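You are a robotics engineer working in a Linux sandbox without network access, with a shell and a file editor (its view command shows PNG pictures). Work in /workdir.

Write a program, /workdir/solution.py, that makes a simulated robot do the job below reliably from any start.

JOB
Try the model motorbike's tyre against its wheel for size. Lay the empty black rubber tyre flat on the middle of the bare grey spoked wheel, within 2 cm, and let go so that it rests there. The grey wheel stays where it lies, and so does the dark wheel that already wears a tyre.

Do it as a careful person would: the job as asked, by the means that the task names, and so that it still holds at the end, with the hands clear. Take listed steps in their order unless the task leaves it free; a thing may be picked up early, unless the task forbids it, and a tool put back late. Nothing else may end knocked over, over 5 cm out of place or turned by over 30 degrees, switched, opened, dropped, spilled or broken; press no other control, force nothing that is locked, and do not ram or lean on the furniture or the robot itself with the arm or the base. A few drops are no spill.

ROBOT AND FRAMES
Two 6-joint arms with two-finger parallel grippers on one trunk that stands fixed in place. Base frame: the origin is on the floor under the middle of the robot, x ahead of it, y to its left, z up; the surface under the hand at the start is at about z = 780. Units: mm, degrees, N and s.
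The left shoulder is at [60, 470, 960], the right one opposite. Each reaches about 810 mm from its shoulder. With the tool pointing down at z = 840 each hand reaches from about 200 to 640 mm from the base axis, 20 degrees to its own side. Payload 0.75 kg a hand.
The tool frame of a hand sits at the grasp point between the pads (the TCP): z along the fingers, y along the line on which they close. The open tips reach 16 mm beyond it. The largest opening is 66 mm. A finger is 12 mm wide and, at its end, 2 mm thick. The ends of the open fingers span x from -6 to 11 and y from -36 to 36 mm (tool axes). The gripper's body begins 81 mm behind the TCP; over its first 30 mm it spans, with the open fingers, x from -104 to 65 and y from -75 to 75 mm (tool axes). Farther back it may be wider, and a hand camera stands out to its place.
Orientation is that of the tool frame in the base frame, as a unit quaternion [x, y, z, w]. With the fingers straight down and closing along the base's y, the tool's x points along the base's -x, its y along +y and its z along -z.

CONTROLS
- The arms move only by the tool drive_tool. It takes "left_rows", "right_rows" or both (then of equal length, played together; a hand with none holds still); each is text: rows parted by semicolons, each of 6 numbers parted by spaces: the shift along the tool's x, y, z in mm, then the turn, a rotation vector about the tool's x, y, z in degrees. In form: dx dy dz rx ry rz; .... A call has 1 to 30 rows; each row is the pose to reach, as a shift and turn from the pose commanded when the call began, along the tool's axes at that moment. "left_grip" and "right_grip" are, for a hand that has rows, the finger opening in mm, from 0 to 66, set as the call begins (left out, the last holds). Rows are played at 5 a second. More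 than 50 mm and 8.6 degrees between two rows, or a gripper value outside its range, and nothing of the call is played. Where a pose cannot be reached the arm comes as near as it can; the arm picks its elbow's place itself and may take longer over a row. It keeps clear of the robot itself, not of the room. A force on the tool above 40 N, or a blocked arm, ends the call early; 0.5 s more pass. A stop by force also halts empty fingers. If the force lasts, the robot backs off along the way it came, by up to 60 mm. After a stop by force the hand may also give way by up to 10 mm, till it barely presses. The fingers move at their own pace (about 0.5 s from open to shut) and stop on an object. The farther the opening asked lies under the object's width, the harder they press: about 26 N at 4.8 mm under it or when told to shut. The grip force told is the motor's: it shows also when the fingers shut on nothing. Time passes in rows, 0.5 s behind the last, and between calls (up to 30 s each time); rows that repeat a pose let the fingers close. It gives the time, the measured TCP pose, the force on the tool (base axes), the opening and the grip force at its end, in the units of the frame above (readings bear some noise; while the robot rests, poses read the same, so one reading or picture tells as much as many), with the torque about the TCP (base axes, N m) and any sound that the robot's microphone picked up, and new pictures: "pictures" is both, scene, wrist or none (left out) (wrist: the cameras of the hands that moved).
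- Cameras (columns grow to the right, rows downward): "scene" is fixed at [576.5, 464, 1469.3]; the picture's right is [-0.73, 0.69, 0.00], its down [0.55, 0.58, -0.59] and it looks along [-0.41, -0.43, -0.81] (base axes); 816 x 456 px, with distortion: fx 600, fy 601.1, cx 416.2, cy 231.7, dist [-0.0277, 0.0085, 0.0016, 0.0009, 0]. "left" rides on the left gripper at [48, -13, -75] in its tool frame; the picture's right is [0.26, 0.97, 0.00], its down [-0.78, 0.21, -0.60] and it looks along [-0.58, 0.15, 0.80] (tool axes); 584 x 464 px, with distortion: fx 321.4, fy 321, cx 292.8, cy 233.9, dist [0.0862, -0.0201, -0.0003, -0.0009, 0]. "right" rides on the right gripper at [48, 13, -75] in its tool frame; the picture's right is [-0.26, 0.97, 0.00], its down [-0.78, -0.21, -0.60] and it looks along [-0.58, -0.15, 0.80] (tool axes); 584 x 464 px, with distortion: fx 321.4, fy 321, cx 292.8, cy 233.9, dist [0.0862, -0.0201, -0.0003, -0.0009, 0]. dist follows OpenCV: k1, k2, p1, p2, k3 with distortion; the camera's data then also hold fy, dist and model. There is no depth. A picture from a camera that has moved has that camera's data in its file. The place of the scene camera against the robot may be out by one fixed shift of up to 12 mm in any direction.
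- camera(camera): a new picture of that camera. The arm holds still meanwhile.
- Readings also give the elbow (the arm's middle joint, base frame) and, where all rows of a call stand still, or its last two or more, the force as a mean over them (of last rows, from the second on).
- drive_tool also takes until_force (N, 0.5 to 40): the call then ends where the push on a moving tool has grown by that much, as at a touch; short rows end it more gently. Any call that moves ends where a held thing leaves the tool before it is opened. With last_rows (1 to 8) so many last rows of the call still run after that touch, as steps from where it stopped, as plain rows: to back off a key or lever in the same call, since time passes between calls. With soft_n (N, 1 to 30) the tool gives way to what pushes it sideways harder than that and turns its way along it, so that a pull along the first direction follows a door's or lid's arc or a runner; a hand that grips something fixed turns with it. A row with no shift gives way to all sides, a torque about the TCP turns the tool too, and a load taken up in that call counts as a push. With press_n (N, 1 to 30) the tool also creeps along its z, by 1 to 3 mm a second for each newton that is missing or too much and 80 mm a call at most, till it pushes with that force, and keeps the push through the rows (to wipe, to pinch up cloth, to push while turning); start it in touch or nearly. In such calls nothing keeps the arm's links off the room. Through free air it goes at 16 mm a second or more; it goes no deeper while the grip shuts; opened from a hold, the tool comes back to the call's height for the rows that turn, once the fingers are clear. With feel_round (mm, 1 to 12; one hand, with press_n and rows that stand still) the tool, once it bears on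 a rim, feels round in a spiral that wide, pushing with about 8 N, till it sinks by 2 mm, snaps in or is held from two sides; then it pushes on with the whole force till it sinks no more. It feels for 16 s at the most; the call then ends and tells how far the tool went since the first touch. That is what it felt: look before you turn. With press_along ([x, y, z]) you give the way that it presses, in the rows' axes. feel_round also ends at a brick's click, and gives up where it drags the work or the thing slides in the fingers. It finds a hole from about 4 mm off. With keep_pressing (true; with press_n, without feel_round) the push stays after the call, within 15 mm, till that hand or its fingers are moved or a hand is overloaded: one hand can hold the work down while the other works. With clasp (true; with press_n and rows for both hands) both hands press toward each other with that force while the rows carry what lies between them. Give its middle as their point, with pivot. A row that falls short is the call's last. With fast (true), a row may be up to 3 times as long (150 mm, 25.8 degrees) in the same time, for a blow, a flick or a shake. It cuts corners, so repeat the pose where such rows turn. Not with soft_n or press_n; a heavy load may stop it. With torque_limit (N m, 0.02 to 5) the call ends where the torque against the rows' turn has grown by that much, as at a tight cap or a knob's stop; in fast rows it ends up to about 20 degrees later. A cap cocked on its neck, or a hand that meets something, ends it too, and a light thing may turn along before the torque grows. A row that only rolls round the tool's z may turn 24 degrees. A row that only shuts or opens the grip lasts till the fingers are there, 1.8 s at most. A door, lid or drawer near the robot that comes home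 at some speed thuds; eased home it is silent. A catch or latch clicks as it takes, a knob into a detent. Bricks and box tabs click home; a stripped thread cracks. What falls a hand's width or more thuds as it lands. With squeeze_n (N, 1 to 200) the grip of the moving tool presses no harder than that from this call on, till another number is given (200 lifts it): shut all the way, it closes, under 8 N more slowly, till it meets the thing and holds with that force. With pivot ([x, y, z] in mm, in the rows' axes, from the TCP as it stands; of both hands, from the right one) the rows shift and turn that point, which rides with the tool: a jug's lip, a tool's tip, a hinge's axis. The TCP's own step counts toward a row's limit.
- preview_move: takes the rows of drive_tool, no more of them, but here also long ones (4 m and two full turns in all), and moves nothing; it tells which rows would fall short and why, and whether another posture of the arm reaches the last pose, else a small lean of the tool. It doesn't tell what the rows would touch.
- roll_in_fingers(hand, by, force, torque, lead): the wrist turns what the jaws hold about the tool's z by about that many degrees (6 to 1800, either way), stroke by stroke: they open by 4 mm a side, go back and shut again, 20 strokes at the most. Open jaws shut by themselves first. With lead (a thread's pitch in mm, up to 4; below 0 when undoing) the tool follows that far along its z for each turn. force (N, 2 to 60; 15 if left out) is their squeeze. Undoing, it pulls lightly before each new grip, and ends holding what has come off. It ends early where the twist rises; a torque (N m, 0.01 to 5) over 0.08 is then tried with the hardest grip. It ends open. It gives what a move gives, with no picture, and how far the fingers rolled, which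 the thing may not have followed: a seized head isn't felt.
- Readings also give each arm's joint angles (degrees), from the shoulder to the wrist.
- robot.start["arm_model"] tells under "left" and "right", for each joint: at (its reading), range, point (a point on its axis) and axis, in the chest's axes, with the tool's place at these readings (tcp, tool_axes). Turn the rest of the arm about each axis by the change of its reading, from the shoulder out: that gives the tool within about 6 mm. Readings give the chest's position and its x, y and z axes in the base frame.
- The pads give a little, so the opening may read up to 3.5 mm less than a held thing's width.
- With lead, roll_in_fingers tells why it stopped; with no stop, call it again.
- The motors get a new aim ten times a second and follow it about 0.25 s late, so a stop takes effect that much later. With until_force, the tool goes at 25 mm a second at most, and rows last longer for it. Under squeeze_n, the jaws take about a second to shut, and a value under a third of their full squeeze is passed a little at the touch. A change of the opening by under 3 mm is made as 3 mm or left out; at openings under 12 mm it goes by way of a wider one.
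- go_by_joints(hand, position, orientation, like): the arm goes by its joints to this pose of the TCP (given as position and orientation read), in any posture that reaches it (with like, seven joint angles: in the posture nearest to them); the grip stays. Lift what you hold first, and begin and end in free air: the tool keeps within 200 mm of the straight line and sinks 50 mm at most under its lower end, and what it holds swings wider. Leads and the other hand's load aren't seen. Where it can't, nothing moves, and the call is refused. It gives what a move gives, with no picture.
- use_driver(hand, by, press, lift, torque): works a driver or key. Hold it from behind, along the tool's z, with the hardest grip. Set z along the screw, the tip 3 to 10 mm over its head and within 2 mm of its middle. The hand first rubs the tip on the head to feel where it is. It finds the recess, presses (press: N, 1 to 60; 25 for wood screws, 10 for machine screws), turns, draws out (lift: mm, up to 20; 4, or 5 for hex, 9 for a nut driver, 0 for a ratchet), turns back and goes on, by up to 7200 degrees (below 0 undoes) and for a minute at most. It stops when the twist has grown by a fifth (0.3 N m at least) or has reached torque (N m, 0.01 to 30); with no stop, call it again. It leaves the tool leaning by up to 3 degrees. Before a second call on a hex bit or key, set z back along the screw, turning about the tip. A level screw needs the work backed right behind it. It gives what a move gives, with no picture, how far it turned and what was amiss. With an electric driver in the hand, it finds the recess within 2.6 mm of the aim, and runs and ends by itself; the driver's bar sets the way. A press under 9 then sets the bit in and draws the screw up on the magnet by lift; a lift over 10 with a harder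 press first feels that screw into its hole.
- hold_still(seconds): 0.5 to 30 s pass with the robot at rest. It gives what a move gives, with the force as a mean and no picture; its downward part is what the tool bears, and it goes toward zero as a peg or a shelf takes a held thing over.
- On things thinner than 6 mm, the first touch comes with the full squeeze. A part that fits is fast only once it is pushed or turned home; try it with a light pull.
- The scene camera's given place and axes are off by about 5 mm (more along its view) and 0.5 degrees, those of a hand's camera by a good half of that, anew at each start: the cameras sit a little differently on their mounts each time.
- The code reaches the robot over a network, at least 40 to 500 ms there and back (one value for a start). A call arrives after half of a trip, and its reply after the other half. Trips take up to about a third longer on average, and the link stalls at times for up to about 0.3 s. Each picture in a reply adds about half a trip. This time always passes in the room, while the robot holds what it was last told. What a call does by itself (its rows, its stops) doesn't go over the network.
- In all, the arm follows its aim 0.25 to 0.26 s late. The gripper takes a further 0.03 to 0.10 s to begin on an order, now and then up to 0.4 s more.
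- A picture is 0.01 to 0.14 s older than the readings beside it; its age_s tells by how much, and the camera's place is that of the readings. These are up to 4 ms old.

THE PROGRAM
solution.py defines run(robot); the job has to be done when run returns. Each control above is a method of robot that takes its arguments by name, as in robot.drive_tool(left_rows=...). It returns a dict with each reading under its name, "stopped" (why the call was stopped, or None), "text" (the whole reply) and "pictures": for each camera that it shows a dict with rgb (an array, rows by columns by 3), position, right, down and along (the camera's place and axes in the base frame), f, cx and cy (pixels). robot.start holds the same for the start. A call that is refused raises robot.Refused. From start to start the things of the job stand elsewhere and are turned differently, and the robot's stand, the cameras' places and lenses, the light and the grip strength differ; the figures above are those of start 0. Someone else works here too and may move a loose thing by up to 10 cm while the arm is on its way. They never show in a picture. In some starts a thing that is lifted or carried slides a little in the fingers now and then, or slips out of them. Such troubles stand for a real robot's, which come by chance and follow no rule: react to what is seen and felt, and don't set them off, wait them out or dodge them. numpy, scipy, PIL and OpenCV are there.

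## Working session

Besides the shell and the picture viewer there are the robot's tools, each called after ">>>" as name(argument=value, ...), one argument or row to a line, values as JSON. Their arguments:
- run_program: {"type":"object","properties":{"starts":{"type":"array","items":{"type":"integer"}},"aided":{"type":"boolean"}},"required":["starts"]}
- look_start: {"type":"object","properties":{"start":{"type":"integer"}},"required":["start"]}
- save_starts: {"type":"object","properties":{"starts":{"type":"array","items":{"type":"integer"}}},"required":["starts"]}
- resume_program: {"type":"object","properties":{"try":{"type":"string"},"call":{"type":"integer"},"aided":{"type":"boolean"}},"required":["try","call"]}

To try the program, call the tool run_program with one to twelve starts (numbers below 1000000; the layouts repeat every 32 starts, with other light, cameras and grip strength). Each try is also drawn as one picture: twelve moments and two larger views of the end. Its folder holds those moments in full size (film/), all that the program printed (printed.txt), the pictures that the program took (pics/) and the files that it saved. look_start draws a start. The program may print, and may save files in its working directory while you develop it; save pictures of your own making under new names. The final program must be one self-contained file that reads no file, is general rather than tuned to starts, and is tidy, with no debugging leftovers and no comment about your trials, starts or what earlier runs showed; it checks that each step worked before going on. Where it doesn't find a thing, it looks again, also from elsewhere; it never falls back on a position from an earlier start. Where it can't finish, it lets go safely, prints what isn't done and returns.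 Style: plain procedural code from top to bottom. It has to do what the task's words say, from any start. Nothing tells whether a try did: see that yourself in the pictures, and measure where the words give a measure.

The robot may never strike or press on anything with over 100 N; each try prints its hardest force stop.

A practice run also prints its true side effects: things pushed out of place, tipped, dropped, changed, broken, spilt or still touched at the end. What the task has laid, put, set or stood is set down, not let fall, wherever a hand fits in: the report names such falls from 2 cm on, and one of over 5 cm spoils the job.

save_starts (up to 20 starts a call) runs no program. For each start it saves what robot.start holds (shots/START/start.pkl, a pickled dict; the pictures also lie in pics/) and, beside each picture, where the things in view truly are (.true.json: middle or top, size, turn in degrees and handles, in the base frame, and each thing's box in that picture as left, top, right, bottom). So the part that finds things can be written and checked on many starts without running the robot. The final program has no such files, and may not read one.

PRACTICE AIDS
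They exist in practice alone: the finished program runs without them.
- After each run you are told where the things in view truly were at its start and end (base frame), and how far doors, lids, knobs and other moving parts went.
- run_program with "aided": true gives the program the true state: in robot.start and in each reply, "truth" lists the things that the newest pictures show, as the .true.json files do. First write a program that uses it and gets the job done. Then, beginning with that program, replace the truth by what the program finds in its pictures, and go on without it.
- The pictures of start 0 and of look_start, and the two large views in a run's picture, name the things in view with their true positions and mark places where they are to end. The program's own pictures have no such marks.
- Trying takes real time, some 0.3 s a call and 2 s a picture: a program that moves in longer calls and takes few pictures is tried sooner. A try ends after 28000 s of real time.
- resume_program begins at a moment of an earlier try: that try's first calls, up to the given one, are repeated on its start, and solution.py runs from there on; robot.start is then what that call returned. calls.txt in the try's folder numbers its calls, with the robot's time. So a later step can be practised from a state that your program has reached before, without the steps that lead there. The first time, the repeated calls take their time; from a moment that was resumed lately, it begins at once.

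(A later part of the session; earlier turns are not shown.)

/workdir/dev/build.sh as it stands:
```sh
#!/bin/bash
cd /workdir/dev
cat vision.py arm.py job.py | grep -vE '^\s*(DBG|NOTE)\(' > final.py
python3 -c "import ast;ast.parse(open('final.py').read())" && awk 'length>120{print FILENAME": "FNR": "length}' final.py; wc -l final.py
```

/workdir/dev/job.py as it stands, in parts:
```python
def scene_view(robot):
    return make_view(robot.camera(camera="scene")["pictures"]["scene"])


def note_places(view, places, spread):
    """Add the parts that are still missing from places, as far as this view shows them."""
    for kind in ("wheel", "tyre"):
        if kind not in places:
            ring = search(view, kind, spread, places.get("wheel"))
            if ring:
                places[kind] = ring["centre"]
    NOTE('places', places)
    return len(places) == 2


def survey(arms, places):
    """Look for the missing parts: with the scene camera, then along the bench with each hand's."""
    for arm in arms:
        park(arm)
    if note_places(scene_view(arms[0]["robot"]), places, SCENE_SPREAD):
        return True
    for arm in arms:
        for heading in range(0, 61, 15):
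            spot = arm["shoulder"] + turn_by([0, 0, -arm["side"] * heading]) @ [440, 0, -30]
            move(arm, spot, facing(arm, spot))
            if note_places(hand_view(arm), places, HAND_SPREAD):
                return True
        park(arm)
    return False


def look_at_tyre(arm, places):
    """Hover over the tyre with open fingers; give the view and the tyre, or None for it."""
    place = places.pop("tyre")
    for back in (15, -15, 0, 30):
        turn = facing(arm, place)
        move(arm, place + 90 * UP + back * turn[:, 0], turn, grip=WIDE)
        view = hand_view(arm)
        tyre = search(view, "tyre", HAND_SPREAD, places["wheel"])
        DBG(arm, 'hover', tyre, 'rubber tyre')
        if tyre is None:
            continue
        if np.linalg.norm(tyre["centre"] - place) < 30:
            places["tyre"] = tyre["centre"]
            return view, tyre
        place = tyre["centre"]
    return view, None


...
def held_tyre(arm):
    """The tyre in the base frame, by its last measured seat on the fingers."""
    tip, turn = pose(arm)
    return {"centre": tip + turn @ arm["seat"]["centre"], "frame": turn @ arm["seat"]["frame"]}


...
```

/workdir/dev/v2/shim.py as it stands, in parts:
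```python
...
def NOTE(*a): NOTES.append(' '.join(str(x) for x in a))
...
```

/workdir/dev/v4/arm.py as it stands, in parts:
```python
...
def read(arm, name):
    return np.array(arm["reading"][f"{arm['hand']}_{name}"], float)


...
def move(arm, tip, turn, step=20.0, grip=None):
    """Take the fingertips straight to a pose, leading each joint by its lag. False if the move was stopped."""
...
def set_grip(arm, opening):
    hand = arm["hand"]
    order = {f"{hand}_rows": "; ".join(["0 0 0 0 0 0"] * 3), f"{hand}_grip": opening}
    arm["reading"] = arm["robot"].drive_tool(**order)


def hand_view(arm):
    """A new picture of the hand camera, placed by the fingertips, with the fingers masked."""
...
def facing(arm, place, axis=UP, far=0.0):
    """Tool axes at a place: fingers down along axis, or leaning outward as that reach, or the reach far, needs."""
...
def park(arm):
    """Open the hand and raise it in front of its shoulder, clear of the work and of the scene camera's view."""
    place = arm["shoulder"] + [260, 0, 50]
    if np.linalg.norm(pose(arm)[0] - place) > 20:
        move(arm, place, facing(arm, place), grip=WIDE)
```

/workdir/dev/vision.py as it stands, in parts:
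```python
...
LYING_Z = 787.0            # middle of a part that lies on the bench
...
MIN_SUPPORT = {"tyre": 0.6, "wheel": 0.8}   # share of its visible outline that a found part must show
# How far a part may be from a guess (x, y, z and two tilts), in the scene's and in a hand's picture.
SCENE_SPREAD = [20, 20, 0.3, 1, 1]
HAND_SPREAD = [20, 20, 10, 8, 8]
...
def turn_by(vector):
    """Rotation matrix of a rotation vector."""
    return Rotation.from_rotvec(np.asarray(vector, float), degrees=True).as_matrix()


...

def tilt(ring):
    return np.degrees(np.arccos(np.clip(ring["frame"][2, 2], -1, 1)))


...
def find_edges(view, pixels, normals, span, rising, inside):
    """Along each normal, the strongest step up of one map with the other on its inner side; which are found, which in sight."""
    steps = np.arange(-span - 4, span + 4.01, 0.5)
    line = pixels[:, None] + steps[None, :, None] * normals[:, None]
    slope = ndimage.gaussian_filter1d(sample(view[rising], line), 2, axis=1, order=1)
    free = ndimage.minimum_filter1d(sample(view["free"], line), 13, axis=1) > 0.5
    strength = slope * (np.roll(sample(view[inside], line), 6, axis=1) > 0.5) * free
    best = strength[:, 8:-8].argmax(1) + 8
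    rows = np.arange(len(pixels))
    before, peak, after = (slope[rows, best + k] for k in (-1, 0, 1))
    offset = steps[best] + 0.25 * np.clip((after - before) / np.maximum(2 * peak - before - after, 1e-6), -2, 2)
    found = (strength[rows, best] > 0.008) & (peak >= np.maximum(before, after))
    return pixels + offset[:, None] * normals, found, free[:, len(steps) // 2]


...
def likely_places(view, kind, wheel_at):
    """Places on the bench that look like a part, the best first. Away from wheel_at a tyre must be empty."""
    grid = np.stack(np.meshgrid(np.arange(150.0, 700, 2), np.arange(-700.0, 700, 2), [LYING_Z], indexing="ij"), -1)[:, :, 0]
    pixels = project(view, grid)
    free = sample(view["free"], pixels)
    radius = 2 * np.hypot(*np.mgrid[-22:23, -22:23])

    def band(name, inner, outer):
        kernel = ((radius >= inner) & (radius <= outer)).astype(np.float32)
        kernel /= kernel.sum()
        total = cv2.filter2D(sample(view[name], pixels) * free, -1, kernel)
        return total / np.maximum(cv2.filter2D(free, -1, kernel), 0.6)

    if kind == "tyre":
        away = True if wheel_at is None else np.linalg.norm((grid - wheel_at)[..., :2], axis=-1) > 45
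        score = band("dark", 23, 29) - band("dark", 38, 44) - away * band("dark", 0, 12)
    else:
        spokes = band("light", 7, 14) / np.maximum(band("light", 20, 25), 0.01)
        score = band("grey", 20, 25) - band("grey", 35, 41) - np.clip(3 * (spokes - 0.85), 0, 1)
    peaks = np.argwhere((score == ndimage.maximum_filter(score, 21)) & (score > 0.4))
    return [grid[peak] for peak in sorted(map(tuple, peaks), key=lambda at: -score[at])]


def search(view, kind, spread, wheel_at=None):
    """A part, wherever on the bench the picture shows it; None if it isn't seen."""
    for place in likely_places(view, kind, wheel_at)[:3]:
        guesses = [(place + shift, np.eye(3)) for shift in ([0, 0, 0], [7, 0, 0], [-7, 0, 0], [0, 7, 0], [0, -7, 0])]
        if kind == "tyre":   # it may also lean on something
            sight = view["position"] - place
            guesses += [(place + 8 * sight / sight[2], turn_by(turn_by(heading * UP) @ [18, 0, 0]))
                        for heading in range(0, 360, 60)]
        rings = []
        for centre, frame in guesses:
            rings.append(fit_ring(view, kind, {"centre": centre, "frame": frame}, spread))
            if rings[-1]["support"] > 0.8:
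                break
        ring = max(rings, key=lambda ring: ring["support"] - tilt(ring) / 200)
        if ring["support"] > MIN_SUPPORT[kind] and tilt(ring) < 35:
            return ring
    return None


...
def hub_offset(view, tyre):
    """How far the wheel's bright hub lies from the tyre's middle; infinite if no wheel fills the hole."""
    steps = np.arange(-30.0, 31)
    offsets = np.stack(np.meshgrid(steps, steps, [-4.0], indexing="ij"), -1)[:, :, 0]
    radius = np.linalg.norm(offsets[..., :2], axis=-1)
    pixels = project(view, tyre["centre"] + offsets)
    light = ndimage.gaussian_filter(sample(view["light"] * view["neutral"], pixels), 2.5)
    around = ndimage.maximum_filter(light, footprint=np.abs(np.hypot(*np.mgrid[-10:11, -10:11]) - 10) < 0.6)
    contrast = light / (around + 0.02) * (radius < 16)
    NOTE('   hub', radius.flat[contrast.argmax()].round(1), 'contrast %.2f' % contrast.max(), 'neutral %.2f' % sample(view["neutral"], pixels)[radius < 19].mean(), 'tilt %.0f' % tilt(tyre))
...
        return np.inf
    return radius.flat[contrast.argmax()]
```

```bash
cd /workdir/dev && python3 - <<'E'
def sub(f,a,b):
    s=open(f).read(); assert s.count(a)==1,(f,a,s.count(a)); open(f,'w').write(s.replace(a,b))
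sub('vision.py','and tilt(ring) < 35:','and tilt(ring) < MAX_LEAN[kind]:')
sub('vision.py','''# How far a part may be from a guess''','''CLEAR_SUPPORT = 0.8        # share that leaves no doubt
MAX_LEAN = {"tyre": 35.0, "wheel": 15.0}
# How far a part may be from a guess''')
sub('vision.py','if rings[-1]["support"] > 0.8:','if rings[-1]["support"] > CLEAR_SUPPORT:')
sub('vision.py','''    """Along each normal, the strongest step up of one map with the other on its inner side; which are found, which in sight."""
''','''    """Along each normal, the strongest step up of the map rising that has the map inside behind it.

    Gives these pixels, which of them were found, and which places are in sight at all.
    """
''')
sub('vision.py','''    grid = np.stack(np.meshgrid(np.arange(150.0, 700, 2), np.arange(-700.0, 700, 2), [LYING_Z], indexing="ij"), -1)[:, :, 0]
''','''    grid = plane(np.arange(150.0, 700, 2), np.arange(-700.0, 700, 2), LYING_Z)
''')
sub('vision.py','''    offsets = np.stack(np.meshgrid(steps, steps, [-4.0], indexing="ij"), -1)[:, :, 0]
''','''    offsets = plane(steps, steps, -4.0)
''')
sub('vision.py','def tilt(ring):','''def plane(xs, ys, z):
    """A level grid of points."""
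    return np.stack(np.meshgrid(xs, ys, [z], indexing="ij"), -1)[:, :, 0]


def tilt(ring):''')
s=open('job.py').read()
a=s.index('def note_places'); b=s.index('def look_at_tyre')
s=s[:a]+'''def note_places(view, places, spread):
    """Add the missing parts that this view shows clearly to places; give the doubtful sightings."""
    doubtful = []
    for kind in ("wheel", "tyre"):
        ring = None if kind in places else search(view, kind, spread, places.get("wheel"))
        if ring and ring["support"] > CLEAR_SUPPORT:
            places[kind] = ring["centre"]
        elif ring:
            doubtful.append(dict(ring, kind=kind))
    NOTE('places', places, [(r['centre'], round(r['support'], 2)) for r in doubtful])
    return doubtful


def survey(arms, places):
    """Look for the missing parts with the scene camera, then along the bench with each hand's. True if both are found."""
    for arm in arms:
        park(arm)
    doubtful = note_places(scene_view(arms[0]["robot"]), places, SCENE_SPREAD)
    for arm in arms:
        for heading in range(0, 61, 15):
            if len(places) < 2:
                spot = arm["shoulder"] + turn_by([0, 0, -arm["side"] * heading]) @ [440, 0, -30]
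                move(arm, spot, facing(arm, spot))
                doubtful += note_places(hand_view(arm), places, HAND_SPREAD)
        park(arm)
    for ring in sorted(doubtful, key=lambda ring: -ring["support"]):
        places.setdefault(ring["kind"], ring["centre"])
    return len(places) == 2


'''.replace("Look for the missing parts with the scene camera, then along the bench with each hand's. True if both are found.","Look for the missing parts with the scene camera, then along the bench with each hand's. False if one isn't seen.".replace(". False if one isn't seen.","."))+s[b:]
open('job.py','w').write(s)
E
./build.sh; python3 t13.py
cat > exp4.py <<'E'

_np=note_places
BLIND=[2]
def note_places(view,places,spread):
    if spread is SCENE_SPREAD: return []
    return _np(view,places,spread)
DROP=[]
_carry=carry
def carry(arm,centre,step=20.0):
    if DROP and step==DROP[0][0]:
        _,f=DROP.pop(0); NOTE('FORCED DROP',step,f)
        _carry(arm,held_tyre(arm)['centre']*(1-f)+f*centre,step)
        set_grip(arm,25); set_grip(arm,SPREAD)
    return _carry(arm,centre,step)
_r2=_run
def _run(robot):
    t=[t for t in robot.start['truth'] if 'rubber' in t['name']][0]
    if t['centre'][1]<220: DROP.append((10,.7))
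    _r2(robot)
E
cat vision.py arm.py job.py shim.py exp4.py > ../solution.py
```

```text
562 final.py
tyre 7
('tyre', 1.0, 135, 'left', [438.0, 154.0], 7)
('tyre', 0.66, 0, 'right', [646.0, -322.0], 12)
('tyre', 0.58, 135, 'scene', [572.0, -402.0], 1)
('tyre', 0.52, 143, 'right', [660.0, -348.0], 3)
('tyre', 0.51, 144, 'right', [564.0, -224.0], 26)
('tyre', 0.5, 131, 'right', [608.0, -352.0], 21)
('tyre', 0.44, 129, 'right', [630.0, -256.0], 7)
wheel 86
('wheel', 1.0, 138, 'right', [420.0, 210.0], 9)
('wheel', 0.94, 133, 'right', [460.0, 192.0], 6)
('wheel', 0.94, 137, 'right', [446.0, 176.0], 3)
('wheel', 0.89, 132, 'right', [444.0, 192.0], 1)
('wheel', 0.75, 145, 'scene', [558.0, -290.0], 0)
('wheel', 0.74, 5, 'left', [566.0, 542.0], 10)
('wheel', 0.72, 1, 'scene', [560.0, -160.0], 1)
('wheel', 0.68, 134, 'right', [608.0, -248.0], 6)
```

>>> run_program(
  starts=[138,147],
  aided=true,
)

```text
start 138: the program ran to its end; ended at 141 s after 75 calls; force stops 0; side effects: none; picture: runs/020_start138/film.png
truly, at the start (base frame, mm): black rubber tyre middle [440.0, 200.0, 787.0]; grey spoked wheel middle [448.0, 49.0, 787.0], turned -52.0 degrees; grey model engine middle [438.0, -211.0, 793.0], turned -90.0 degrees; tiny black bracket middle [642.0, 118.0, 785.0], turned -85.0 degrees; instruction sheet middle [657.0, 125.0, 783.0], its own corners [[502.0, 218.0, 780.0], [517.0, 11.0, 780.0], [811.0, 32.0, 783.0], [797.0, 239.0, 784.0]], 100% lying open; steel tweezers middle [654.0, 62.0, 788.0], turned 43.0 degrees; tweezer leg middle [652.0, 52.0, 788.0], turned to -0.0 degrees (shut 0.0, open 6.0); timer dial middle [575.0, -235.0, 828.0], turned to 0.0 degrees (shut 0.0, open 355.0); kitchen timer middle [575.0, -235.0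, 797.0], turned -90.0 degrees; narrow sprue middle [698.0, 357.0, 787.0], turned -90.0 degrees; black computer mouse middle [630.0, -119.0, 801.0], turned -87.0 degrees
truly, at the end (base frame, mm): black rubber tyre middle [443.0, 51.0, 799.0]; grey spoked wheel middle [448.0, 48.0, 787.0], turned -59.0 degrees; pencil middle [600.0, -475.0, 784.0], turned -2.0 degrees; grey model engine middle [438.0, -211.0, 793.0], turned -90.0 degrees; steel parts dish middle [595.0, -355.0, 801.0], turned -90.0 degrees; wooden display base middle [610.0, 540.0, 789.0], turned -90.0 degrees; timer dial middle [575.0, -235.0, 828.0], turned to 0.0 degrees (shut 0.0, open 355.0); wooden stirrer middle [557.0, 705.0, 781.0], turned -88.0 degrees; kitchen timer middle [575.0, -235.0, 797.0], turned -90.0 degrees; yellow paint brush middle [592.0, 690.0, 782.0], turned -96.0 degrees; magnifying glass middle [650.0, -600.0, 789.0], turned -20.0 degrees
truly, parts that move: tweezer leg turns from 0 (shut) to 6 (open) degrees: -0 at the start, -0 to -0 on the way, -0 at the end; timer dial turns from 0 (shut) to 355 (open) degrees: 0 at the start, 0 to 0 on the way, 0 at the end; left mouse button turns from 0 (shut) to 2 (open) degrees: -0 at the start, -0 to -0 on the way, -0 at the end; right mouse button turns from 0 (shut) to 2 (open) degrees: -0 at the start, -0 to -0 on the way, -0 at the end; scroll wheel turns from 0 (shut) to 360 (open) degrees: 0 at the start, 0 to 0 on the way, 0 at the end; nipper handle turns from 0 (shut) to 18 (open) degrees: -0 at the start, -0 to -0 on the way, -0 at the end
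Done: the tyre rests on the wheel, 2 mm from its middle.

start 147: the program ran to its end; ended at 165 s after 87 calls; force stops 0; side effects: none; picture: runs/020_start147/film.png
truly, at the start (base frame, mm): black rubber tyre middle [440.0, 200.0, 787.0]; grey spoked wheel middle [340.0, 27.0, 787.0], turned -172.0 degrees; grey model engine middle [438.0, -58.0, 793.0], turned -90.0 degrees; wooden display base middle [610.0, 540.0, 789.0], turned -90.0 degrees; narrow sprue middle [698.0, 357.0, 787.0], turned -90.0 degrees; timer dial middle [575.0, -235.0, 828.0], turned to 0.0 degrees (shut 0.0, open 355.0); kitchen timer middle [575.0, -235.0, 797.0], turned -90.0 degrees; black computer mouse middle [630.0, -119.0, 801.0], turned -87.0 degrees; instruction sheet middle [657.0, 125.0, 783.0], its own corners [[502.0, 218.0, 780.0], [517.0, 11.0, 780.0], [811.0, 32.0, 783.0], [796.0, 239.0, 784.0]], 100% lying open; left mouse button middle [653.0, -100.0, 810.0], turned to -0.0 degrees (shut 0.0, open 2.0); lamp head middle [740.0, 568.0, 1173.0], turned to 0.0 degrees (shut -25.0, open 45.0); right mouse button middle [656.0, -135.0, 810.0], turned to -0.0 degrees (shut 0.0, open 2.0); scroll wheel middle [662.0, -117.0, 802.0], turned to 0.0 degrees (shut 0.0, open 360.0); steel tweezers middle [654.0, 62.0, 788.0], turned 43.0 degrees; wooden stirrer middle [557.0, 705.0, 781.0], turned -88.0 degrees; tweezer leg middle [652.0, 52.0, 788.0], turned to -0.0 degrees (shut 0.0, open 6.0)
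truly, at the end (base frame, mm): black rubber tyre middle [339.0, 23.0, 799.0]; grey spoked wheel middle [338.0, 24.0, 787.0], turned -171.0 degrees; pencil middle [600.0, -475.0, 784.0], turned -2.0 degrees; steel parts dish middle [595.0, -355.0, 801.0], turned -90.0 degrees; timer dial middle [575.0, -235.0, 828.0], turned to 0.0 degrees (shut 0.0, open 355.0); kitchen timer middle [575.0, -235.0, 797.0], turned -90.0 degrees; magnifying glass middle [650.0, -600.0, 789.0], turned -20.0 degrees
truly, parts that move: timer dial turns from 0 (shut) to 355 (open) degrees: 0 at the start, 0 to 0 on the way, 0 at the end; left mouse button turns from 0 (shut) to 2 (open) degrees: -0 at the start, -0 to -0 on the way, -0 at the end; lamp head turns from -25 (shut) to 45 (open) degrees: 0 at the start, 0 to 0 on the way, 0 at the end; right mouse button turns from 0 (shut) to 2 (open) degrees: -0 at the start, -0 to -0 on the way, -0 at the end; scroll wheel turns from 0 (shut) to 360 (open) degrees: 0 at the start, 0 to 0 on the way, 0 at the end; tweezer leg turns from 0 (shut) to 6 (open) degrees: -0 at the start, -0 to -0 on the way, -0 at the end; clip jaw turns from 0 (shut) to 24 (open) degrees: -0 at the start, -0 to -0 on the way, -0 at the end; turntable switch turns from 0 (shut) to 24 (open) degrees: -0 at the start, -0 to -0 on the way, -0 at the end
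Done: the tyre rests on the wheel, 1 mm from its middle.
```

```bash
cd /workdir/dev && ./build.sh && cp final.py ../solution.py && wc -l ../solution.py && sed -n 1,300p ../solution.py
```

```text
562 final.py
562 ../solution.py
"""Lay the empty rubber tyre flat on the middle of the bare grey wheel."""
import cv2
import numpy as np
from scipy import ndimage
from scipy.optimize import least_squares
from scipy.spatial.transform import Rotation

# Lengths are in mm, angles in degrees and forces in N.
UP = np.array([0.0, 0.0, 1.0])
LYING_Z = 787.0            # middle of a part that lies on the bench
TYRE_RADIUS = 31.2
WALL_RADIUS = 25.5         # middle of the tyre's wall
# Outlines of the parts: radius and half height of the core, its rounding, outer (1) or inner (-1).
OUTLINES = {"tyre": [(24.7, 0.0, 6.5, 1), (22.5, 4.5, 1.0, -1)], "wheel": [(22.5, 0.0, 5.5, 1)]}
MIN_SUPPORT = {"tyre": 0.6, "wheel": 0.8}   # share of its visible outline that a found part must show
CLEAR_SUPPORT = 0.8        # share that leaves no doubt
MAX_LEAN = {"tyre": 35.0, "wheel": 15.0}
# How far a part may be from a guess (x, y, z and two tilts), in the scene's and in a hand's picture.
SCENE_SPREAD = [20, 20, 0.3, 1, 1]
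HAND_SPREAD = [20, 20, 10, 8, 8]

TIP = np.array([4.4, 0.0, 16.0])   # midway between the fingertips, tool axes
# Outline of a finger's end, seen from the hand camera: tool axes, y counted from the pad outward.
FINGER = np.array([[-7.8, 2.0, -4.0], [-0.5, 0.0, 16.0], [9.3, 0.0, 16.0], [9.3, 2.6, 16.0], [13.3, 11.1, -4.0]])
PLAY = np.array([0.14, 1.1, 0.0, 0.48, 0.15, 0.2, 0.2])   # how far each joint trails its command
EASY_REACH = 570.0         # from the shoulder, with the fingers straight down

WIDE, NARROW, SPREAD = 66.0, 16.0, 41.0   # finger openings: full, loose in the tyre's hole, holding it from within
OVAL = [0.85, 1.15, 1.0]     # shape of the tyre on the spread fingers
GRIP_DEPTH = 2.0             # fingertips below the tyre's middle
CARRY = 36.0                 # lift of the carried tyre
MAX_SLIDE = 5.0              # a tyre that slides more as it is lifted is gripped anew
RELEASE = 14.5               # tyre's middle above the wheel's as the fingers open
MAX_OFFSET, MAX_TILT = 8.0, 12.0   # what counts as flat on the middle of the wheel
TRIES = 10


def turn_by(vector):
    """Rotation matrix of a rotation vector."""
    return Rotation.from_rotvec(np.asarray(vector, float), degrees=True).as_matrix()


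def unit(vectors):
    return vectors / np.maximum(np.linalg.norm(vectors, axis=-1, keepdims=True), 1e-9)


def plane(xs, ys, z):
    """A level grid of points."""
    return np.stack(np.meshgrid(xs, ys, [z], indexing="ij"), -1)[:, :, 0]


def tilt(ring):
    return np.degrees(np.arccos(np.clip(ring["frame"][2, 2], -1, 1)))


def make_view(picture):
    """A picture's camera data, with maps of what is dark and what is grey compared with the wood."""
    rgb = picture["rgb"].astype(np.float32)
    soft = cv2.GaussianBlur(rgb, (0, 0), 0.8)
    warmth = np.log((soft[..., 0] + 6) / (soft[..., 2] + 6))
    wood = (warmth > 0.3) & (soft[..., 0] > 50)
    if not wood.any():
        wood[:] = True
    wood_warmth, wood_red = np.median(warmth[wood]), np.median(soft[..., 0][wood])
    neutral = np.clip((wood_warmth - warmth - 0.2) / 0.2, 0, 1)
    dark = np.clip((0.58 - (2 * soft[..., 0] - soft[..., 2]) / wood_red) / 0.2 + 0.5, 0, 1)
    view = dict(picture, axes=np.array([picture["right"], picture["down"], picture["along"]]))
    view.update(dark=dark, grey=neutral * (1 - dark), neutral=neutral, light=soft.mean(2) / wood_red,
                red=(2 * rgb[..., 0] - rgb[..., 2]) / wood_red, warm=(rgb[..., 0] - rgb[..., 2]) / wood_red,
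                free=np.ones_like(dark))
    return view


def project(view, points):
    """Pixels of points in the base frame; those far outside the lens's field go to -1000."""
    local = (points - view["position"]) @ view["axes"].T
    depth = np.maximum(local[..., 2], 1e-3)
    x, y = local[..., 0] / depth, local[..., 1] / depth
    k1, k2, p1, p2, k3 = view.get("dist", np.zeros(5))
    r2 = x * x + y * y
    gain = 1 + r2 * (k1 + r2 * (k2 + r2 * k3))
    u = view["f"] * (x * gain + 2 * p1 * x * y + p2 * (r2 + 2 * x * x)) + view["cx"]
    v = view.get("fy", view["f"]) * (y * gain + p1 * (r2 + 2 * y * y) + 2 * p2 * x * y) + view["cy"]
    return np.where(r2[..., None] < 4, np.stack([u, v], -1), -1000.0)


def sample(image, pixels):
    """Values of a map at pixels; 0 outside the picture."""
    return ndimage.map_coordinates(image, [pixels[..., 1], pixels[..., 0]], order=1)


def find_edges(view, pixels, normals, span, rising, inside):
    """Along each normal, the strongest step up of the map rising that has the map inside behind it.

    Gives these pixels, which of them were found, and which places are in sight at all.
    """
    steps = np.arange(-span - 4, span + 4.01, 0.5)
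    line = pixels[:, None] + steps[None, :, None] * normals[:, None]
    slope = ndimage.gaussian_filter1d(sample(view[rising], line), 2, axis=1, order=1)
    free = ndimage.minimum_filter1d(sample(view["free"], line), 13, axis=1) > 0.5
    strength = slope * (np.roll(sample(view[inside], line), 6, axis=1) > 0.5) * free
    best = strength[:, 8:-8].argmax(1) + 8
    rows = np.arange(len(pixels))
    before, peak, after = (slope[rows, best + k] for k in (-1, 0, 1))
    offset = steps[best] + 0.25 * np.clip((after - before) / np.maximum(2 * peak - before - after, 1e-6), -2, 2)
    found = (strength[rows, best] > 0.008) & (peak >= np.maximum(before, after))
    return pixels + offset[:, None] * normals, found, free[:, len(steps) // 2]


def fit_outline(view, outline, guess, spread, spans, rising, inside):
    """Fit outline(values) -> (pixels, normals) to the picture's edges; also give the share in sight that agrees."""
    values = np.array(guess, float)
    for span in spans:
        edges, found, in_sight = find_edges(view, *outline(values), span, rising, inside)

        def misses(trial):
            pixels, normals = outline(trial)
            return ((edges - pixels) * normals).sum(1)

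        def residuals(trial):
            scaled = misses(trial)[found] / max(0.6, span / 6)
            return np.r_[np.sign(scaled) * np.sqrt(np.log1p(scaled ** 2)), (trial - guess) / spread]

        values = least_squares(residuals, values, max_nfev=15).x
    agree = found & in_sight & (np.abs(misses(values)) < 0.65 * spans[-1])
    return values, agree.sum() / max(in_sight.sum(), len(agree) / 3)


def ring_outline(view, kind, ring):
    """Pixels and outward normals of a part's silhouette; the third column of its frame is its axis."""
    angles = np.linspace(0, 2 * np.pi, 72, endpoint=False)
    circle = np.c_[np.cos(angles), np.sin(angles), 0 * angles]
    middle = ring["centre"] + WALL_RADIUS * circle @ ring["frame"].T
    radial, axis = unit(circle @ np.linalg.inv(ring["frame"])), ring["frame"][:, 2]
    pixels, normals = [], []
    for radius, half, rounding, side in OUTLINES[kind]:
        points = core = middle + (radius - WALL_RADIUS) * radial
        for _ in range(2):
            sight = view["position"] - points
            outward = side * unit((sight @ axis)[:, None] * radial - (sight * radial).sum(1)[:, None] * axis)
            points = core + half * np.tanh(20 * outward @ axis)[:, None] * axis + rounding * outward
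        here = project(view, points)
        along = project(view, points + 0.1 * np.cross(axis, radial)) - here
        pixels.append(here)
        normals.append(side * unit(np.c_[-along[:, 1], along[:, 0]]))
    return np.vstack(pixels), np.vstack(normals)


def fit_ring(view, kind, guess, spread, give=0.01):
    """Fit a part near a guess, with up to give per cent of stretch; its support is the share of outline seen."""
    def ring(values):
        frame = turn_by(guess["frame"][:, :2] @ values[3:5]) @ guess["frame"]
        return {"centre": values[:3], "frame": frame * np.r_[1 + values[5:] / 100, 1]}

    def outline(values):
        return ring_outline(view, kind, ring(values))

    scale = view["f"] / np.linalg.norm(guess["centre"] - view["position"])
    spans = [max(2.0, round(mm * scale)) for mm in (7, 5, 2.5, 1.4, 0.9)]
    maps = ("red", "dark") if kind == "tyre" else ("warm", "neutral")
    start, spread = np.r_[guess["centre"], 0, 0, 0, 0], np.r_[spread, give, give]
    fits = [fit_outline(view, outline, start, spread, spans[first:], *maps) for first in (3, 0)]
    values, support = max(fits, key=lambda fit: fit[1])
    return dict(ring(values), support=support)


def likely_places(view, kind, wheel_at):
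    """Places on the bench that look like a part, the best first. Away from wheel_at a tyre must be empty."""
    grid = plane(np.arange(150.0, 700, 2), np.arange(-700.0, 700, 2), LYING_Z)
    pixels = project(view, grid)
    free = sample(view["free"], pixels)
    radius = 2 * np.hypot(*np.mgrid[-22:23, -22:23])

    def band(name, inner, outer):
        kernel = ((radius >= inner) & (radius <= outer)).astype(np.float32)
        kernel /= kernel.sum()
        total = cv2.filter2D(sample(view[name], pixels) * free, -1, kernel)
        return total / np.maximum(cv2.filter2D(free, -1, kernel), 0.6)

    if kind == "tyre":
        away = True if wheel_at is None else np.linalg.norm((grid - wheel_at)[..., :2], axis=-1) > 45
        score = band("dark", 23, 29) - band("dark", 38, 44) - away * band("dark", 0, 12)
    else:
        spokes = band("light", 7, 14) / np.maximum(band("light", 20, 25), 0.01)
        score = band("grey", 20, 25) - band("grey", 35, 41) - np.clip(3 * (spokes - 0.85), 0, 1)
    peaks = np.argwhere((score == ndimage.maximum_filter(score, 21)) & (score > 0.4))
    return [grid[peak] for peak in sorted(map(tuple, peaks), key=lambda at: -score[at])]


def search(view, kind, spread, wheel_at=None):
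    """A part, wherever on the bench the picture shows it; None if it isn't seen."""
    for place in likely_places(view, kind, wheel_at)[:3]:
        guesses = [(place + shift, np.eye(3)) for shift in ([0, 0, 0], [7, 0, 0], [-7, 0, 0], [0, 7, 0], [0, -7, 0])]
        if kind == "tyre":   # it may also lean on something
            sight = view["position"] - place
            guesses += [(place + 8 * sight / sight[2], turn_by(turn_by(heading * UP) @ [18, 0, 0]))
                        for heading in range(0, 360, 60)]
        rings = []
        for centre, frame in guesses:
            rings.append(fit_ring(view, kind, {"centre": centre, "frame": frame}, spread))
            if rings[-1]["support"] > CLEAR_SUPPORT:
                break
        ring = max(rings, key=lambda ring: ring["support"] - tilt(ring) / 200)
        if ring["support"] > MIN_SUPPORT[kind] and tilt(ring) < MAX_LEAN[kind]:
            return ring
    return None


def finger_corners(gap, side):
    return (FINGER + [0, gap / 2, 0]) * [1, side, 1]


def calibrate(view, gap):
    """How far the open fingers show the hand camera to be off its given place, and the support; view in tool axes."""
    def outline(shift):
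        pixels, normals = [], []
        for side in (-1, 1):
            corners = finger_corners(gap, side) - shift
            for k in (0, 1, 3):
                edge = project(view, np.linspace(corners[k], corners[k + 1], 16)[2:-2])
                across, down = unit(edge[-1] - edge[0])
                pixels.append(edge)
                normals.append(np.tile([side * down, -side * across], (len(edge), 1)))
        return np.vstack(pixels), np.vstack(normals)

    return fit_outline(view, outline, np.zeros(3), np.full(3, 10.0), (35, 20, 10, 5, 3), "red", "dark")


def mask_fingers(view, gap):
    """Mark the pixels that the fingers hide; view in tool axes."""
    for side in (-1, 1):
        corners = project(view, finger_corners(gap, side))
        corners[0] += 500 * unit(corners[0] - corners[1])
        corners[4] += 500 * unit(corners[4] - corners[3])
        polygon = [np.round(corners).astype(np.int32)]
        cv2.fillPoly(view["free"], polygon, 0)
        cv2.polylines(view["free"], polygon, True, 0, 5)


def mask_tyre(view, tyre):
    """Mark the pixels that the tyre hides."""
    edges = list(np.round(ring_outline(view, "tyre", tyre)[0]).astype(np.int32).reshape(2, -1, 2))
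    cv2.fillPoly(view["free"], edges, 0)
    cv2.polylines(view["free"], edges, True, 0, 3)


def hub_offset(view, tyre):
    """How far the wheel's bright hub lies from the tyre's middle; infinite if no wheel fills the hole."""
    steps = np.arange(-30.0, 31)
    offsets = plane(steps, steps, -4.0)
    radius = np.linalg.norm(offsets[..., :2], axis=-1)
    pixels = project(view, tyre["centre"] + offsets)
    light = ndimage.gaussian_filter(sample(view["light"] * view["neutral"], pixels), 2.5)
    around = ndimage.maximum_filter(light, footprint=np.abs(np.hypot(*np.mgrid[-10:11, -10:11]) - 10) < 0.6)
    contrast = light / (around + 0.02) * (radius < 16)
    if contrast.max() < 1.3 or sample(view["neutral"], pixels)[radius < 19].mean() < 0.75:
        return np.inf
    return radius.flat[contrast.argmax()]


def jacobian(model, angles):
    """Shift and turn of the TCP for a degree of each joint."""
    turn, shift, points, axes = np.eye(3), np.zeros(3), [], []
    for at, point, axis, angle in zip(model["at"], model["point"], model["axis"], angles):
        points.append(turn @ point + shift)
        axes.append(turn @ axis)
        step = turn_by(np.multiply(axis, angle - at))
        shift = shift + turn @ (point - step @ point)
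        turn = turn @ step
    levers = turn @ model["tcp"] + shift - points
    return np.vstack([np.radians(np.cross(axes, levers)).T, np.transpose(axes)])


def new_arm(robot, hand):
    model = robot.start["arm_model"][hand]
    return {"robot": robot, "hand": hand, "model": model, "reading": robot.start, "lag": np.zeros(7),
            "shoulder": np.add(model["point"][1], robot.start["chest position"]),
            "side": 1 if hand == "left" else -1, "level": np.eye(3), "calibration": (np.zeros(3), 0.5)}


def read(arm, name):
    return np.array(arm["reading"][f"{arm['hand']}_{name}"], float)


def pose(arm):
    """Place of the fingertips and the tool's axes, with the tilt that the camera found taken out."""
    turn = Rotation.from_quat(read(arm, "orientation")).as_matrix()
    return read(arm, "position") + turn @ TIP, arm["level"] @ turn


def move(arm, tip, turn, step=20.0, grip=None):
    """Take the fingertips straight to a pose, leading each joint by its lag. False if the move was stopped."""
    hand = arm["hand"]
    now, goal = arm["level"].T @ pose(arm)[1], arm["level"].T @ turn
    way = np.r_[tip - goal @ TIP - read(arm, "position"), Rotation.from_matrix(goal @ now.T).as_rotvec(degrees=True)]
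    count = int(np.ceil(max(2, np.linalg.norm(way[:3]) / step, np.linalg.norm(way[3:]) / 4.5)))
    angles, lag = read(arm, "joint angles"), arm["lag"]
    lead = jacobian(arm["model"], angles) @ lag
    commanded = turn_by(lead[3:]) @ now
    rows = []
```

```bash
cd /workdir && sed -n 300,600p solution.py
```

```text
    rows = []
    for k in range(1, min(count, 29) + 1):
        effect = jacobian(arm["model"], angles)
        change = np.linalg.pinv(effect, 1e-3) @ way / count
        angles, lag = angles + change, np.clip(lag + 10 * change, -PLAY, PLAY)
        aim = way * k / count + effect @ lag - lead
        rows.append(" ".join(f"{value:.2f}" for value in np.r_[aim[:3] @ commanded, aim[3:] @ commanded]))
    order = {f"{hand}_rows": "; ".join(rows + rows[-1:])}
    if grip is not None:
        order[f"{hand}_grip"] = grip
    try:
        arm["reading"], arm["lag"] = arm["robot"].drive_tool(**order), lag
    except arm["robot"].Refused:
        return False
    return not arm["reading"]["stopped"] and (len(rows) == count or move(arm, tip, turn, step))


def set_grip(arm, opening):
    hand = arm["hand"]
    order = {f"{hand}_rows": "; ".join(["0 0 0 0 0 0"] * 3), f"{hand}_grip": opening}
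    arm["reading"] = arm["robot"].drive_tool(**order)


def hand_view(arm):
    """A new picture of the hand camera, placed by the fingertips, with the fingers masked."""
    hand = arm["hand"]
    view = make_view(arm["robot"].camera(camera=hand)["pictures"][hand])
    tip, turn = pose(arm)
    as_read, gap = arm["level"].T @ turn, read(arm, "finger_gap")
    view["position"], view["axes"] = (view["position"] - read(arm, "position")) @ as_read, view["axes"] @ as_read
    if gap > WIDE - 6:
        arm["calibration"] = max(arm["calibration"], calibrate(view, gap), key=lambda fit: fit[1])
    view["position"] = view["position"] + arm["calibration"][0]
    mask_fingers(view, gap)
    view["position"], view["axes"] = tip + turn @ (view["position"] - TIP), view["axes"] @ turn.T
    return view


def turn_between(start, end):
    """The shortest rotation that takes one direction to another."""
    return Rotation.align_vectors([end], [start])[0].as_matrix()


def take_as_level(arm, ring):
    """Correct the tool's tilt by a part that lies flat, and give that part in the corrected frame."""
    fix, tip = turn_between(ring["frame"][:, 2], UP), pose(arm)[0]
    arm["level"] = fix @ arm["level"]
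    return dict(ring, centre=tip + fix @ (ring["centre"] - tip), frame=np.eye(3))


def reach(arm, place):
    return np.linalg.norm((place - arm["shoulder"])[:2])


def facing(arm, place, axis=UP, far=0.0):
    """Tool axes at a place: fingers down along axis, or leaning outward as that reach, or the reach far, needs."""
    ahead = unit((place - arm["shoulder"]) * [1, 1, 0])
    least_lean = np.clip((max(reach(arm, place), far) - EASY_REACH) / 4, -45, 20)
    slope = axis / axis[2]
    slope -= max(0, slope @ ahead + np.tan(np.radians(least_lean))) * ahead
    return turn_between(UP, unit(slope)) @ np.column_stack([-ahead, np.cross(UP, ahead), -UP])


def park(arm):
    """Open the hand and raise it in front of its shoulder, clear of the work and of the scene camera's view."""
    place = arm["shoulder"] + [260, 0, 50]
    if np.linalg.norm(pose(arm)[0] - place) > 20:
        move(arm, place, facing(arm, place), grip=WIDE)


def scene_view(robot):
    return make_view(robot.camera(camera="scene")["pictures"]["scene"])


def note_places(view, places, spread):
    """Add the missing parts that this view shows clearly to places; give the doubtful sightings."""
    doubtful = []
    for kind in ("wheel", "tyre"):
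        ring = None if kind in places else search(view, kind, spread, places.get("wheel"))
        if ring and ring["support"] > CLEAR_SUPPORT:
            places[kind] = ring["centre"]
        elif ring:
            doubtful.append(dict(ring, kind=kind))
    return doubtful


def survey(arms, places):
    """Look for the missing parts with the scene camera, then along the bench with each hand's."""
    for arm in arms:
        park(arm)
    doubtful = note_places(scene_view(arms[0]["robot"]), places, SCENE_SPREAD)
    for arm in arms:
        for heading in range(0, 61, 15):
            if len(places) < 2:
                spot = arm["shoulder"] + turn_by([0, 0, -arm["side"] * heading]) @ [440, 0, -30]
                move(arm, spot, facing(arm, spot))
                doubtful += note_places(hand_view(arm), places, HAND_SPREAD)
        park(arm)
    for ring in sorted(doubtful, key=lambda ring: -ring["support"]):
        places.setdefault(ring["kind"], ring["centre"])
    return len(places) == 2


def look_at_tyre(arm, places):
    """Hover over the tyre with open fingers; give the view and the tyre, or None for it."""
    place = places.pop("tyre")
    for back in (15, -15, 0, 30):
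        turn = facing(arm, place)
        move(arm, place + 90 * UP + back * turn[:, 0], turn, grip=WIDE)
        view = hand_view(arm)
        tyre = search(view, "tyre", HAND_SPREAD, places["wheel"])
        if tyre is None:
            continue
        if np.linalg.norm(tyre["centre"] - place) < 30:
            places["tyre"] = tyre["centre"]
            return view, tyre
        place = tyre["centre"]
    return view, None


def to_tool(arm, ring):
    """A part as seen from the fingertips, in the tool's axes."""
    tip, turn = pose(arm)
    return {"centre": (ring["centre"] - tip) @ turn, "frame": turn.T @ ring["frame"]}


def held_tyre(arm):
    """The tyre in the base frame, by its last measured seat on the fingers."""
    tip, turn = pose(arm)
    return {"centre": tip + turn @ arm["seat"]["centre"], "frame": turn @ arm["seat"]["frame"]}


def pick_up(arm, tyre, wheel_at):
    """Put both fingers into the tyre's hole, spread them and lift. False if they didn't get it."""
    far = reach(arm, wheel_at)   # the tool leans here as it must at the wheel, so that the tyre arrives level
    for height in (40, 18) + 3 * (-GRIP_DEPTH,):
        if height > 0 and tilt(tyre) < 7:
            tyre = take_as_level(arm, tyre)
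        axis = tyre["frame"][:, 2]
        if not move(arm, tyre["centre"] + height * axis, facing(arm, tyre["centre"], axis, far), step=10, grip=NARROW):
            return False
        tyre = fit_ring(hand_view(arm), "tyre", tyre, [10, 10, 10, 3, 3])
        if tyre["support"] < 0.45:
            return False
        if np.all(np.abs(to_tool(arm, tyre)["centre"] - [0, 0, -GRIP_DEPTH]) < [3.5, 4, 2]):
            break
    else:
        return False
    set_grip(arm, SPREAD)
    tip, turn = pose(arm)
    tyre["frame"] = turn_between(-turn[:, 2], tyre["frame"][:, 2]) @ turn * [-1, 1, -1] * OVAL
    oval = fit_ring(hand_view(arm), "tyre", tyre, [3, 3, 0.3, 0.3, 0.3], give=15)
    length, width = np.linalg.norm(oval["frame"], axis=0)[:2]
    if oval["support"] < 0.45 or width < 1.05 * length:   # spread fingers that bear on the tyre make it oval
        return False
    arm["seat"], arm["taken_at"] = to_tool(arm, oval), (tip, turn)
    move(arm, tip + CARRY * UP, facing(arm, tip, UP, far), step=10)
    return True


def look_past_tyre(arm):
    """Measure how the tyre sits on the fingers; give the view with it masked, or None if it isn't seen there."""
    view = hand_view(arm)
    tyre = fit_ring(view, "tyre", held_tyre(arm), [3, 1, 3, 3, 3])
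    seat = to_tool(arm, tyre)
    if tyre["support"] < 0.45 or np.linalg.norm(seat["centre"]) > 10:
        return None
    arm["seat"] = seat
    mask_tyre(view, tyre)
    return view


def carry(arm, centre, step=20.0):
    """Bring the held tyre's middle to a point, as level as reach allows. False if it didn't get there."""
    axis, turn = arm["seat"]["frame"][:, 2], facing(arm, centre)
    turn = facing(arm, centre, turn_between(turn @ axis, UP) @ -turn[:, 2])
    centre = centre + TYRE_RADIUS * np.linalg.norm((turn @ axis)[:2]) * UP   # room for a leaning tyre's low edge
    for _ in range(4):
        if not move(arm, centre - turn @ arm["seat"]["centre"], turn, step):
            return False
        miss = np.abs(held_tyre(arm)["centre"] - centre).max()
        if miss < max(2, step / 3):
            return True
    return miss < 5


def lower_onto_wheel(arm, places):
    """Carry the tyre to the wheel and lower it to the rim. False if the wheel or the tyre is lost."""
    seat = arm["seat"]["centre"]
    if look_past_tyre(arm) is None or np.linalg.norm(arm["seat"]["centre"] - seat) > MAX_SLIDE:
        return False
    for _ in range(4):
        aside = 62 * arm["side"] * facing(arm, places["wheel"])[:, 1]
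        view = carry(arm, places["wheel"] + CARRY * UP + aside) and look_past_tyre(arm)
        if not view:
            return False
        seen = search(view, "wheel", HAND_SPREAD)
        wheel = seen or search(scene_view(arm["robot"]), "wheel", SCENE_SPREAD)
        expected = places.pop("wheel")
        if wheel is None:
            return False
        places["wheel"] = wheel["centre"]
        if seen is None or np.linalg.norm((wheel["centre"] - expected)[:2]) > 20:
            continue
        wheel = take_as_level(arm, wheel)
        for above in (34, 26):
            view = carry(arm, wheel["centre"] + above * UP, step=10) and look_past_tyre(arm)
            if not view:
                return False
            wheel = fit_ring(view, "wheel", wheel, [6, 6, 1, 0.3, 0.3])
            if wheel["support"] < 0.4:
                break
        else:
            if carry(arm, wheel["centre"] + RELEASE * UP, step=3):
                places.update(wheel=wheel["centre"], tyre=wheel["centre"] + RELEASE * UP)
                return True
        carry(arm, np.r_[held_tyre(arm)["centre"][:2], wheel["centre"][2] + CARRY], step=10)
    del places["wheel"]
    return False


def put_back(arm):
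    """Lower the tyre to where it was taken from; if it isn't seen on the fingers, stay above what may lie there."""
    tip, turn = arm["taken_at"]
    move(arm, np.r_[pose(arm)[0][:2], tip[2] + CARRY], pose(arm)[1], step=10)
    move(arm, tip + CARRY * UP, turn)
    move(arm, tip + 14 * UP, turn, step=10)
    if look_past_tyre(arm) is not None:
        move(arm, tip + 2 * UP, turn, step=10)


def let_go(arm):
    """Draw the fingers together and straight up out of the hole."""
    set_grip(arm, NARROW)
    tip, turn = pose(arm)
    move(arm, tip + 30 * UP, turn, step=10)


def run(robot):
    arms = [new_arm(robot, hand) for hand in ("left", "right")]
    places = {}
    note_places(make_view(robot.start["pictures"]["scene"]), places, SCENE_SPREAD)
    outcome = "Not done: the tyre was not seen to rest on the middle of the wheel."
    for _ in range(TRIES):
        if len(places) < 2 and not survey(arms, places):
            outcome = f"Not done: the {' and the '.join(sorted(OUTLINES.keys() - places))} could not be found."
            break
        arm, other = sorted(arms, key=lambda arm: max(reach(arm, place) for place in places.values()))
        park(other)
        view, tyre = look_at_tyre(arm, places)
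        if tyre is None:
            continue
        offset = hub_offset(view, tyre)
        if offset < MAX_OFFSET and tilt(tyre) < MAX_TILT:
            outcome = f"Done: the tyre rests on the wheel, {offset:.0f} mm from its middle."
            break
        if pick_up(arm, tyre, places["wheel"]) and not lower_onto_wheel(arm, places):
            put_back(arm)
            del places["tyre"]
        let_go(arm)
    for arm in arms:
        park(arm)
    print(outcome)
```

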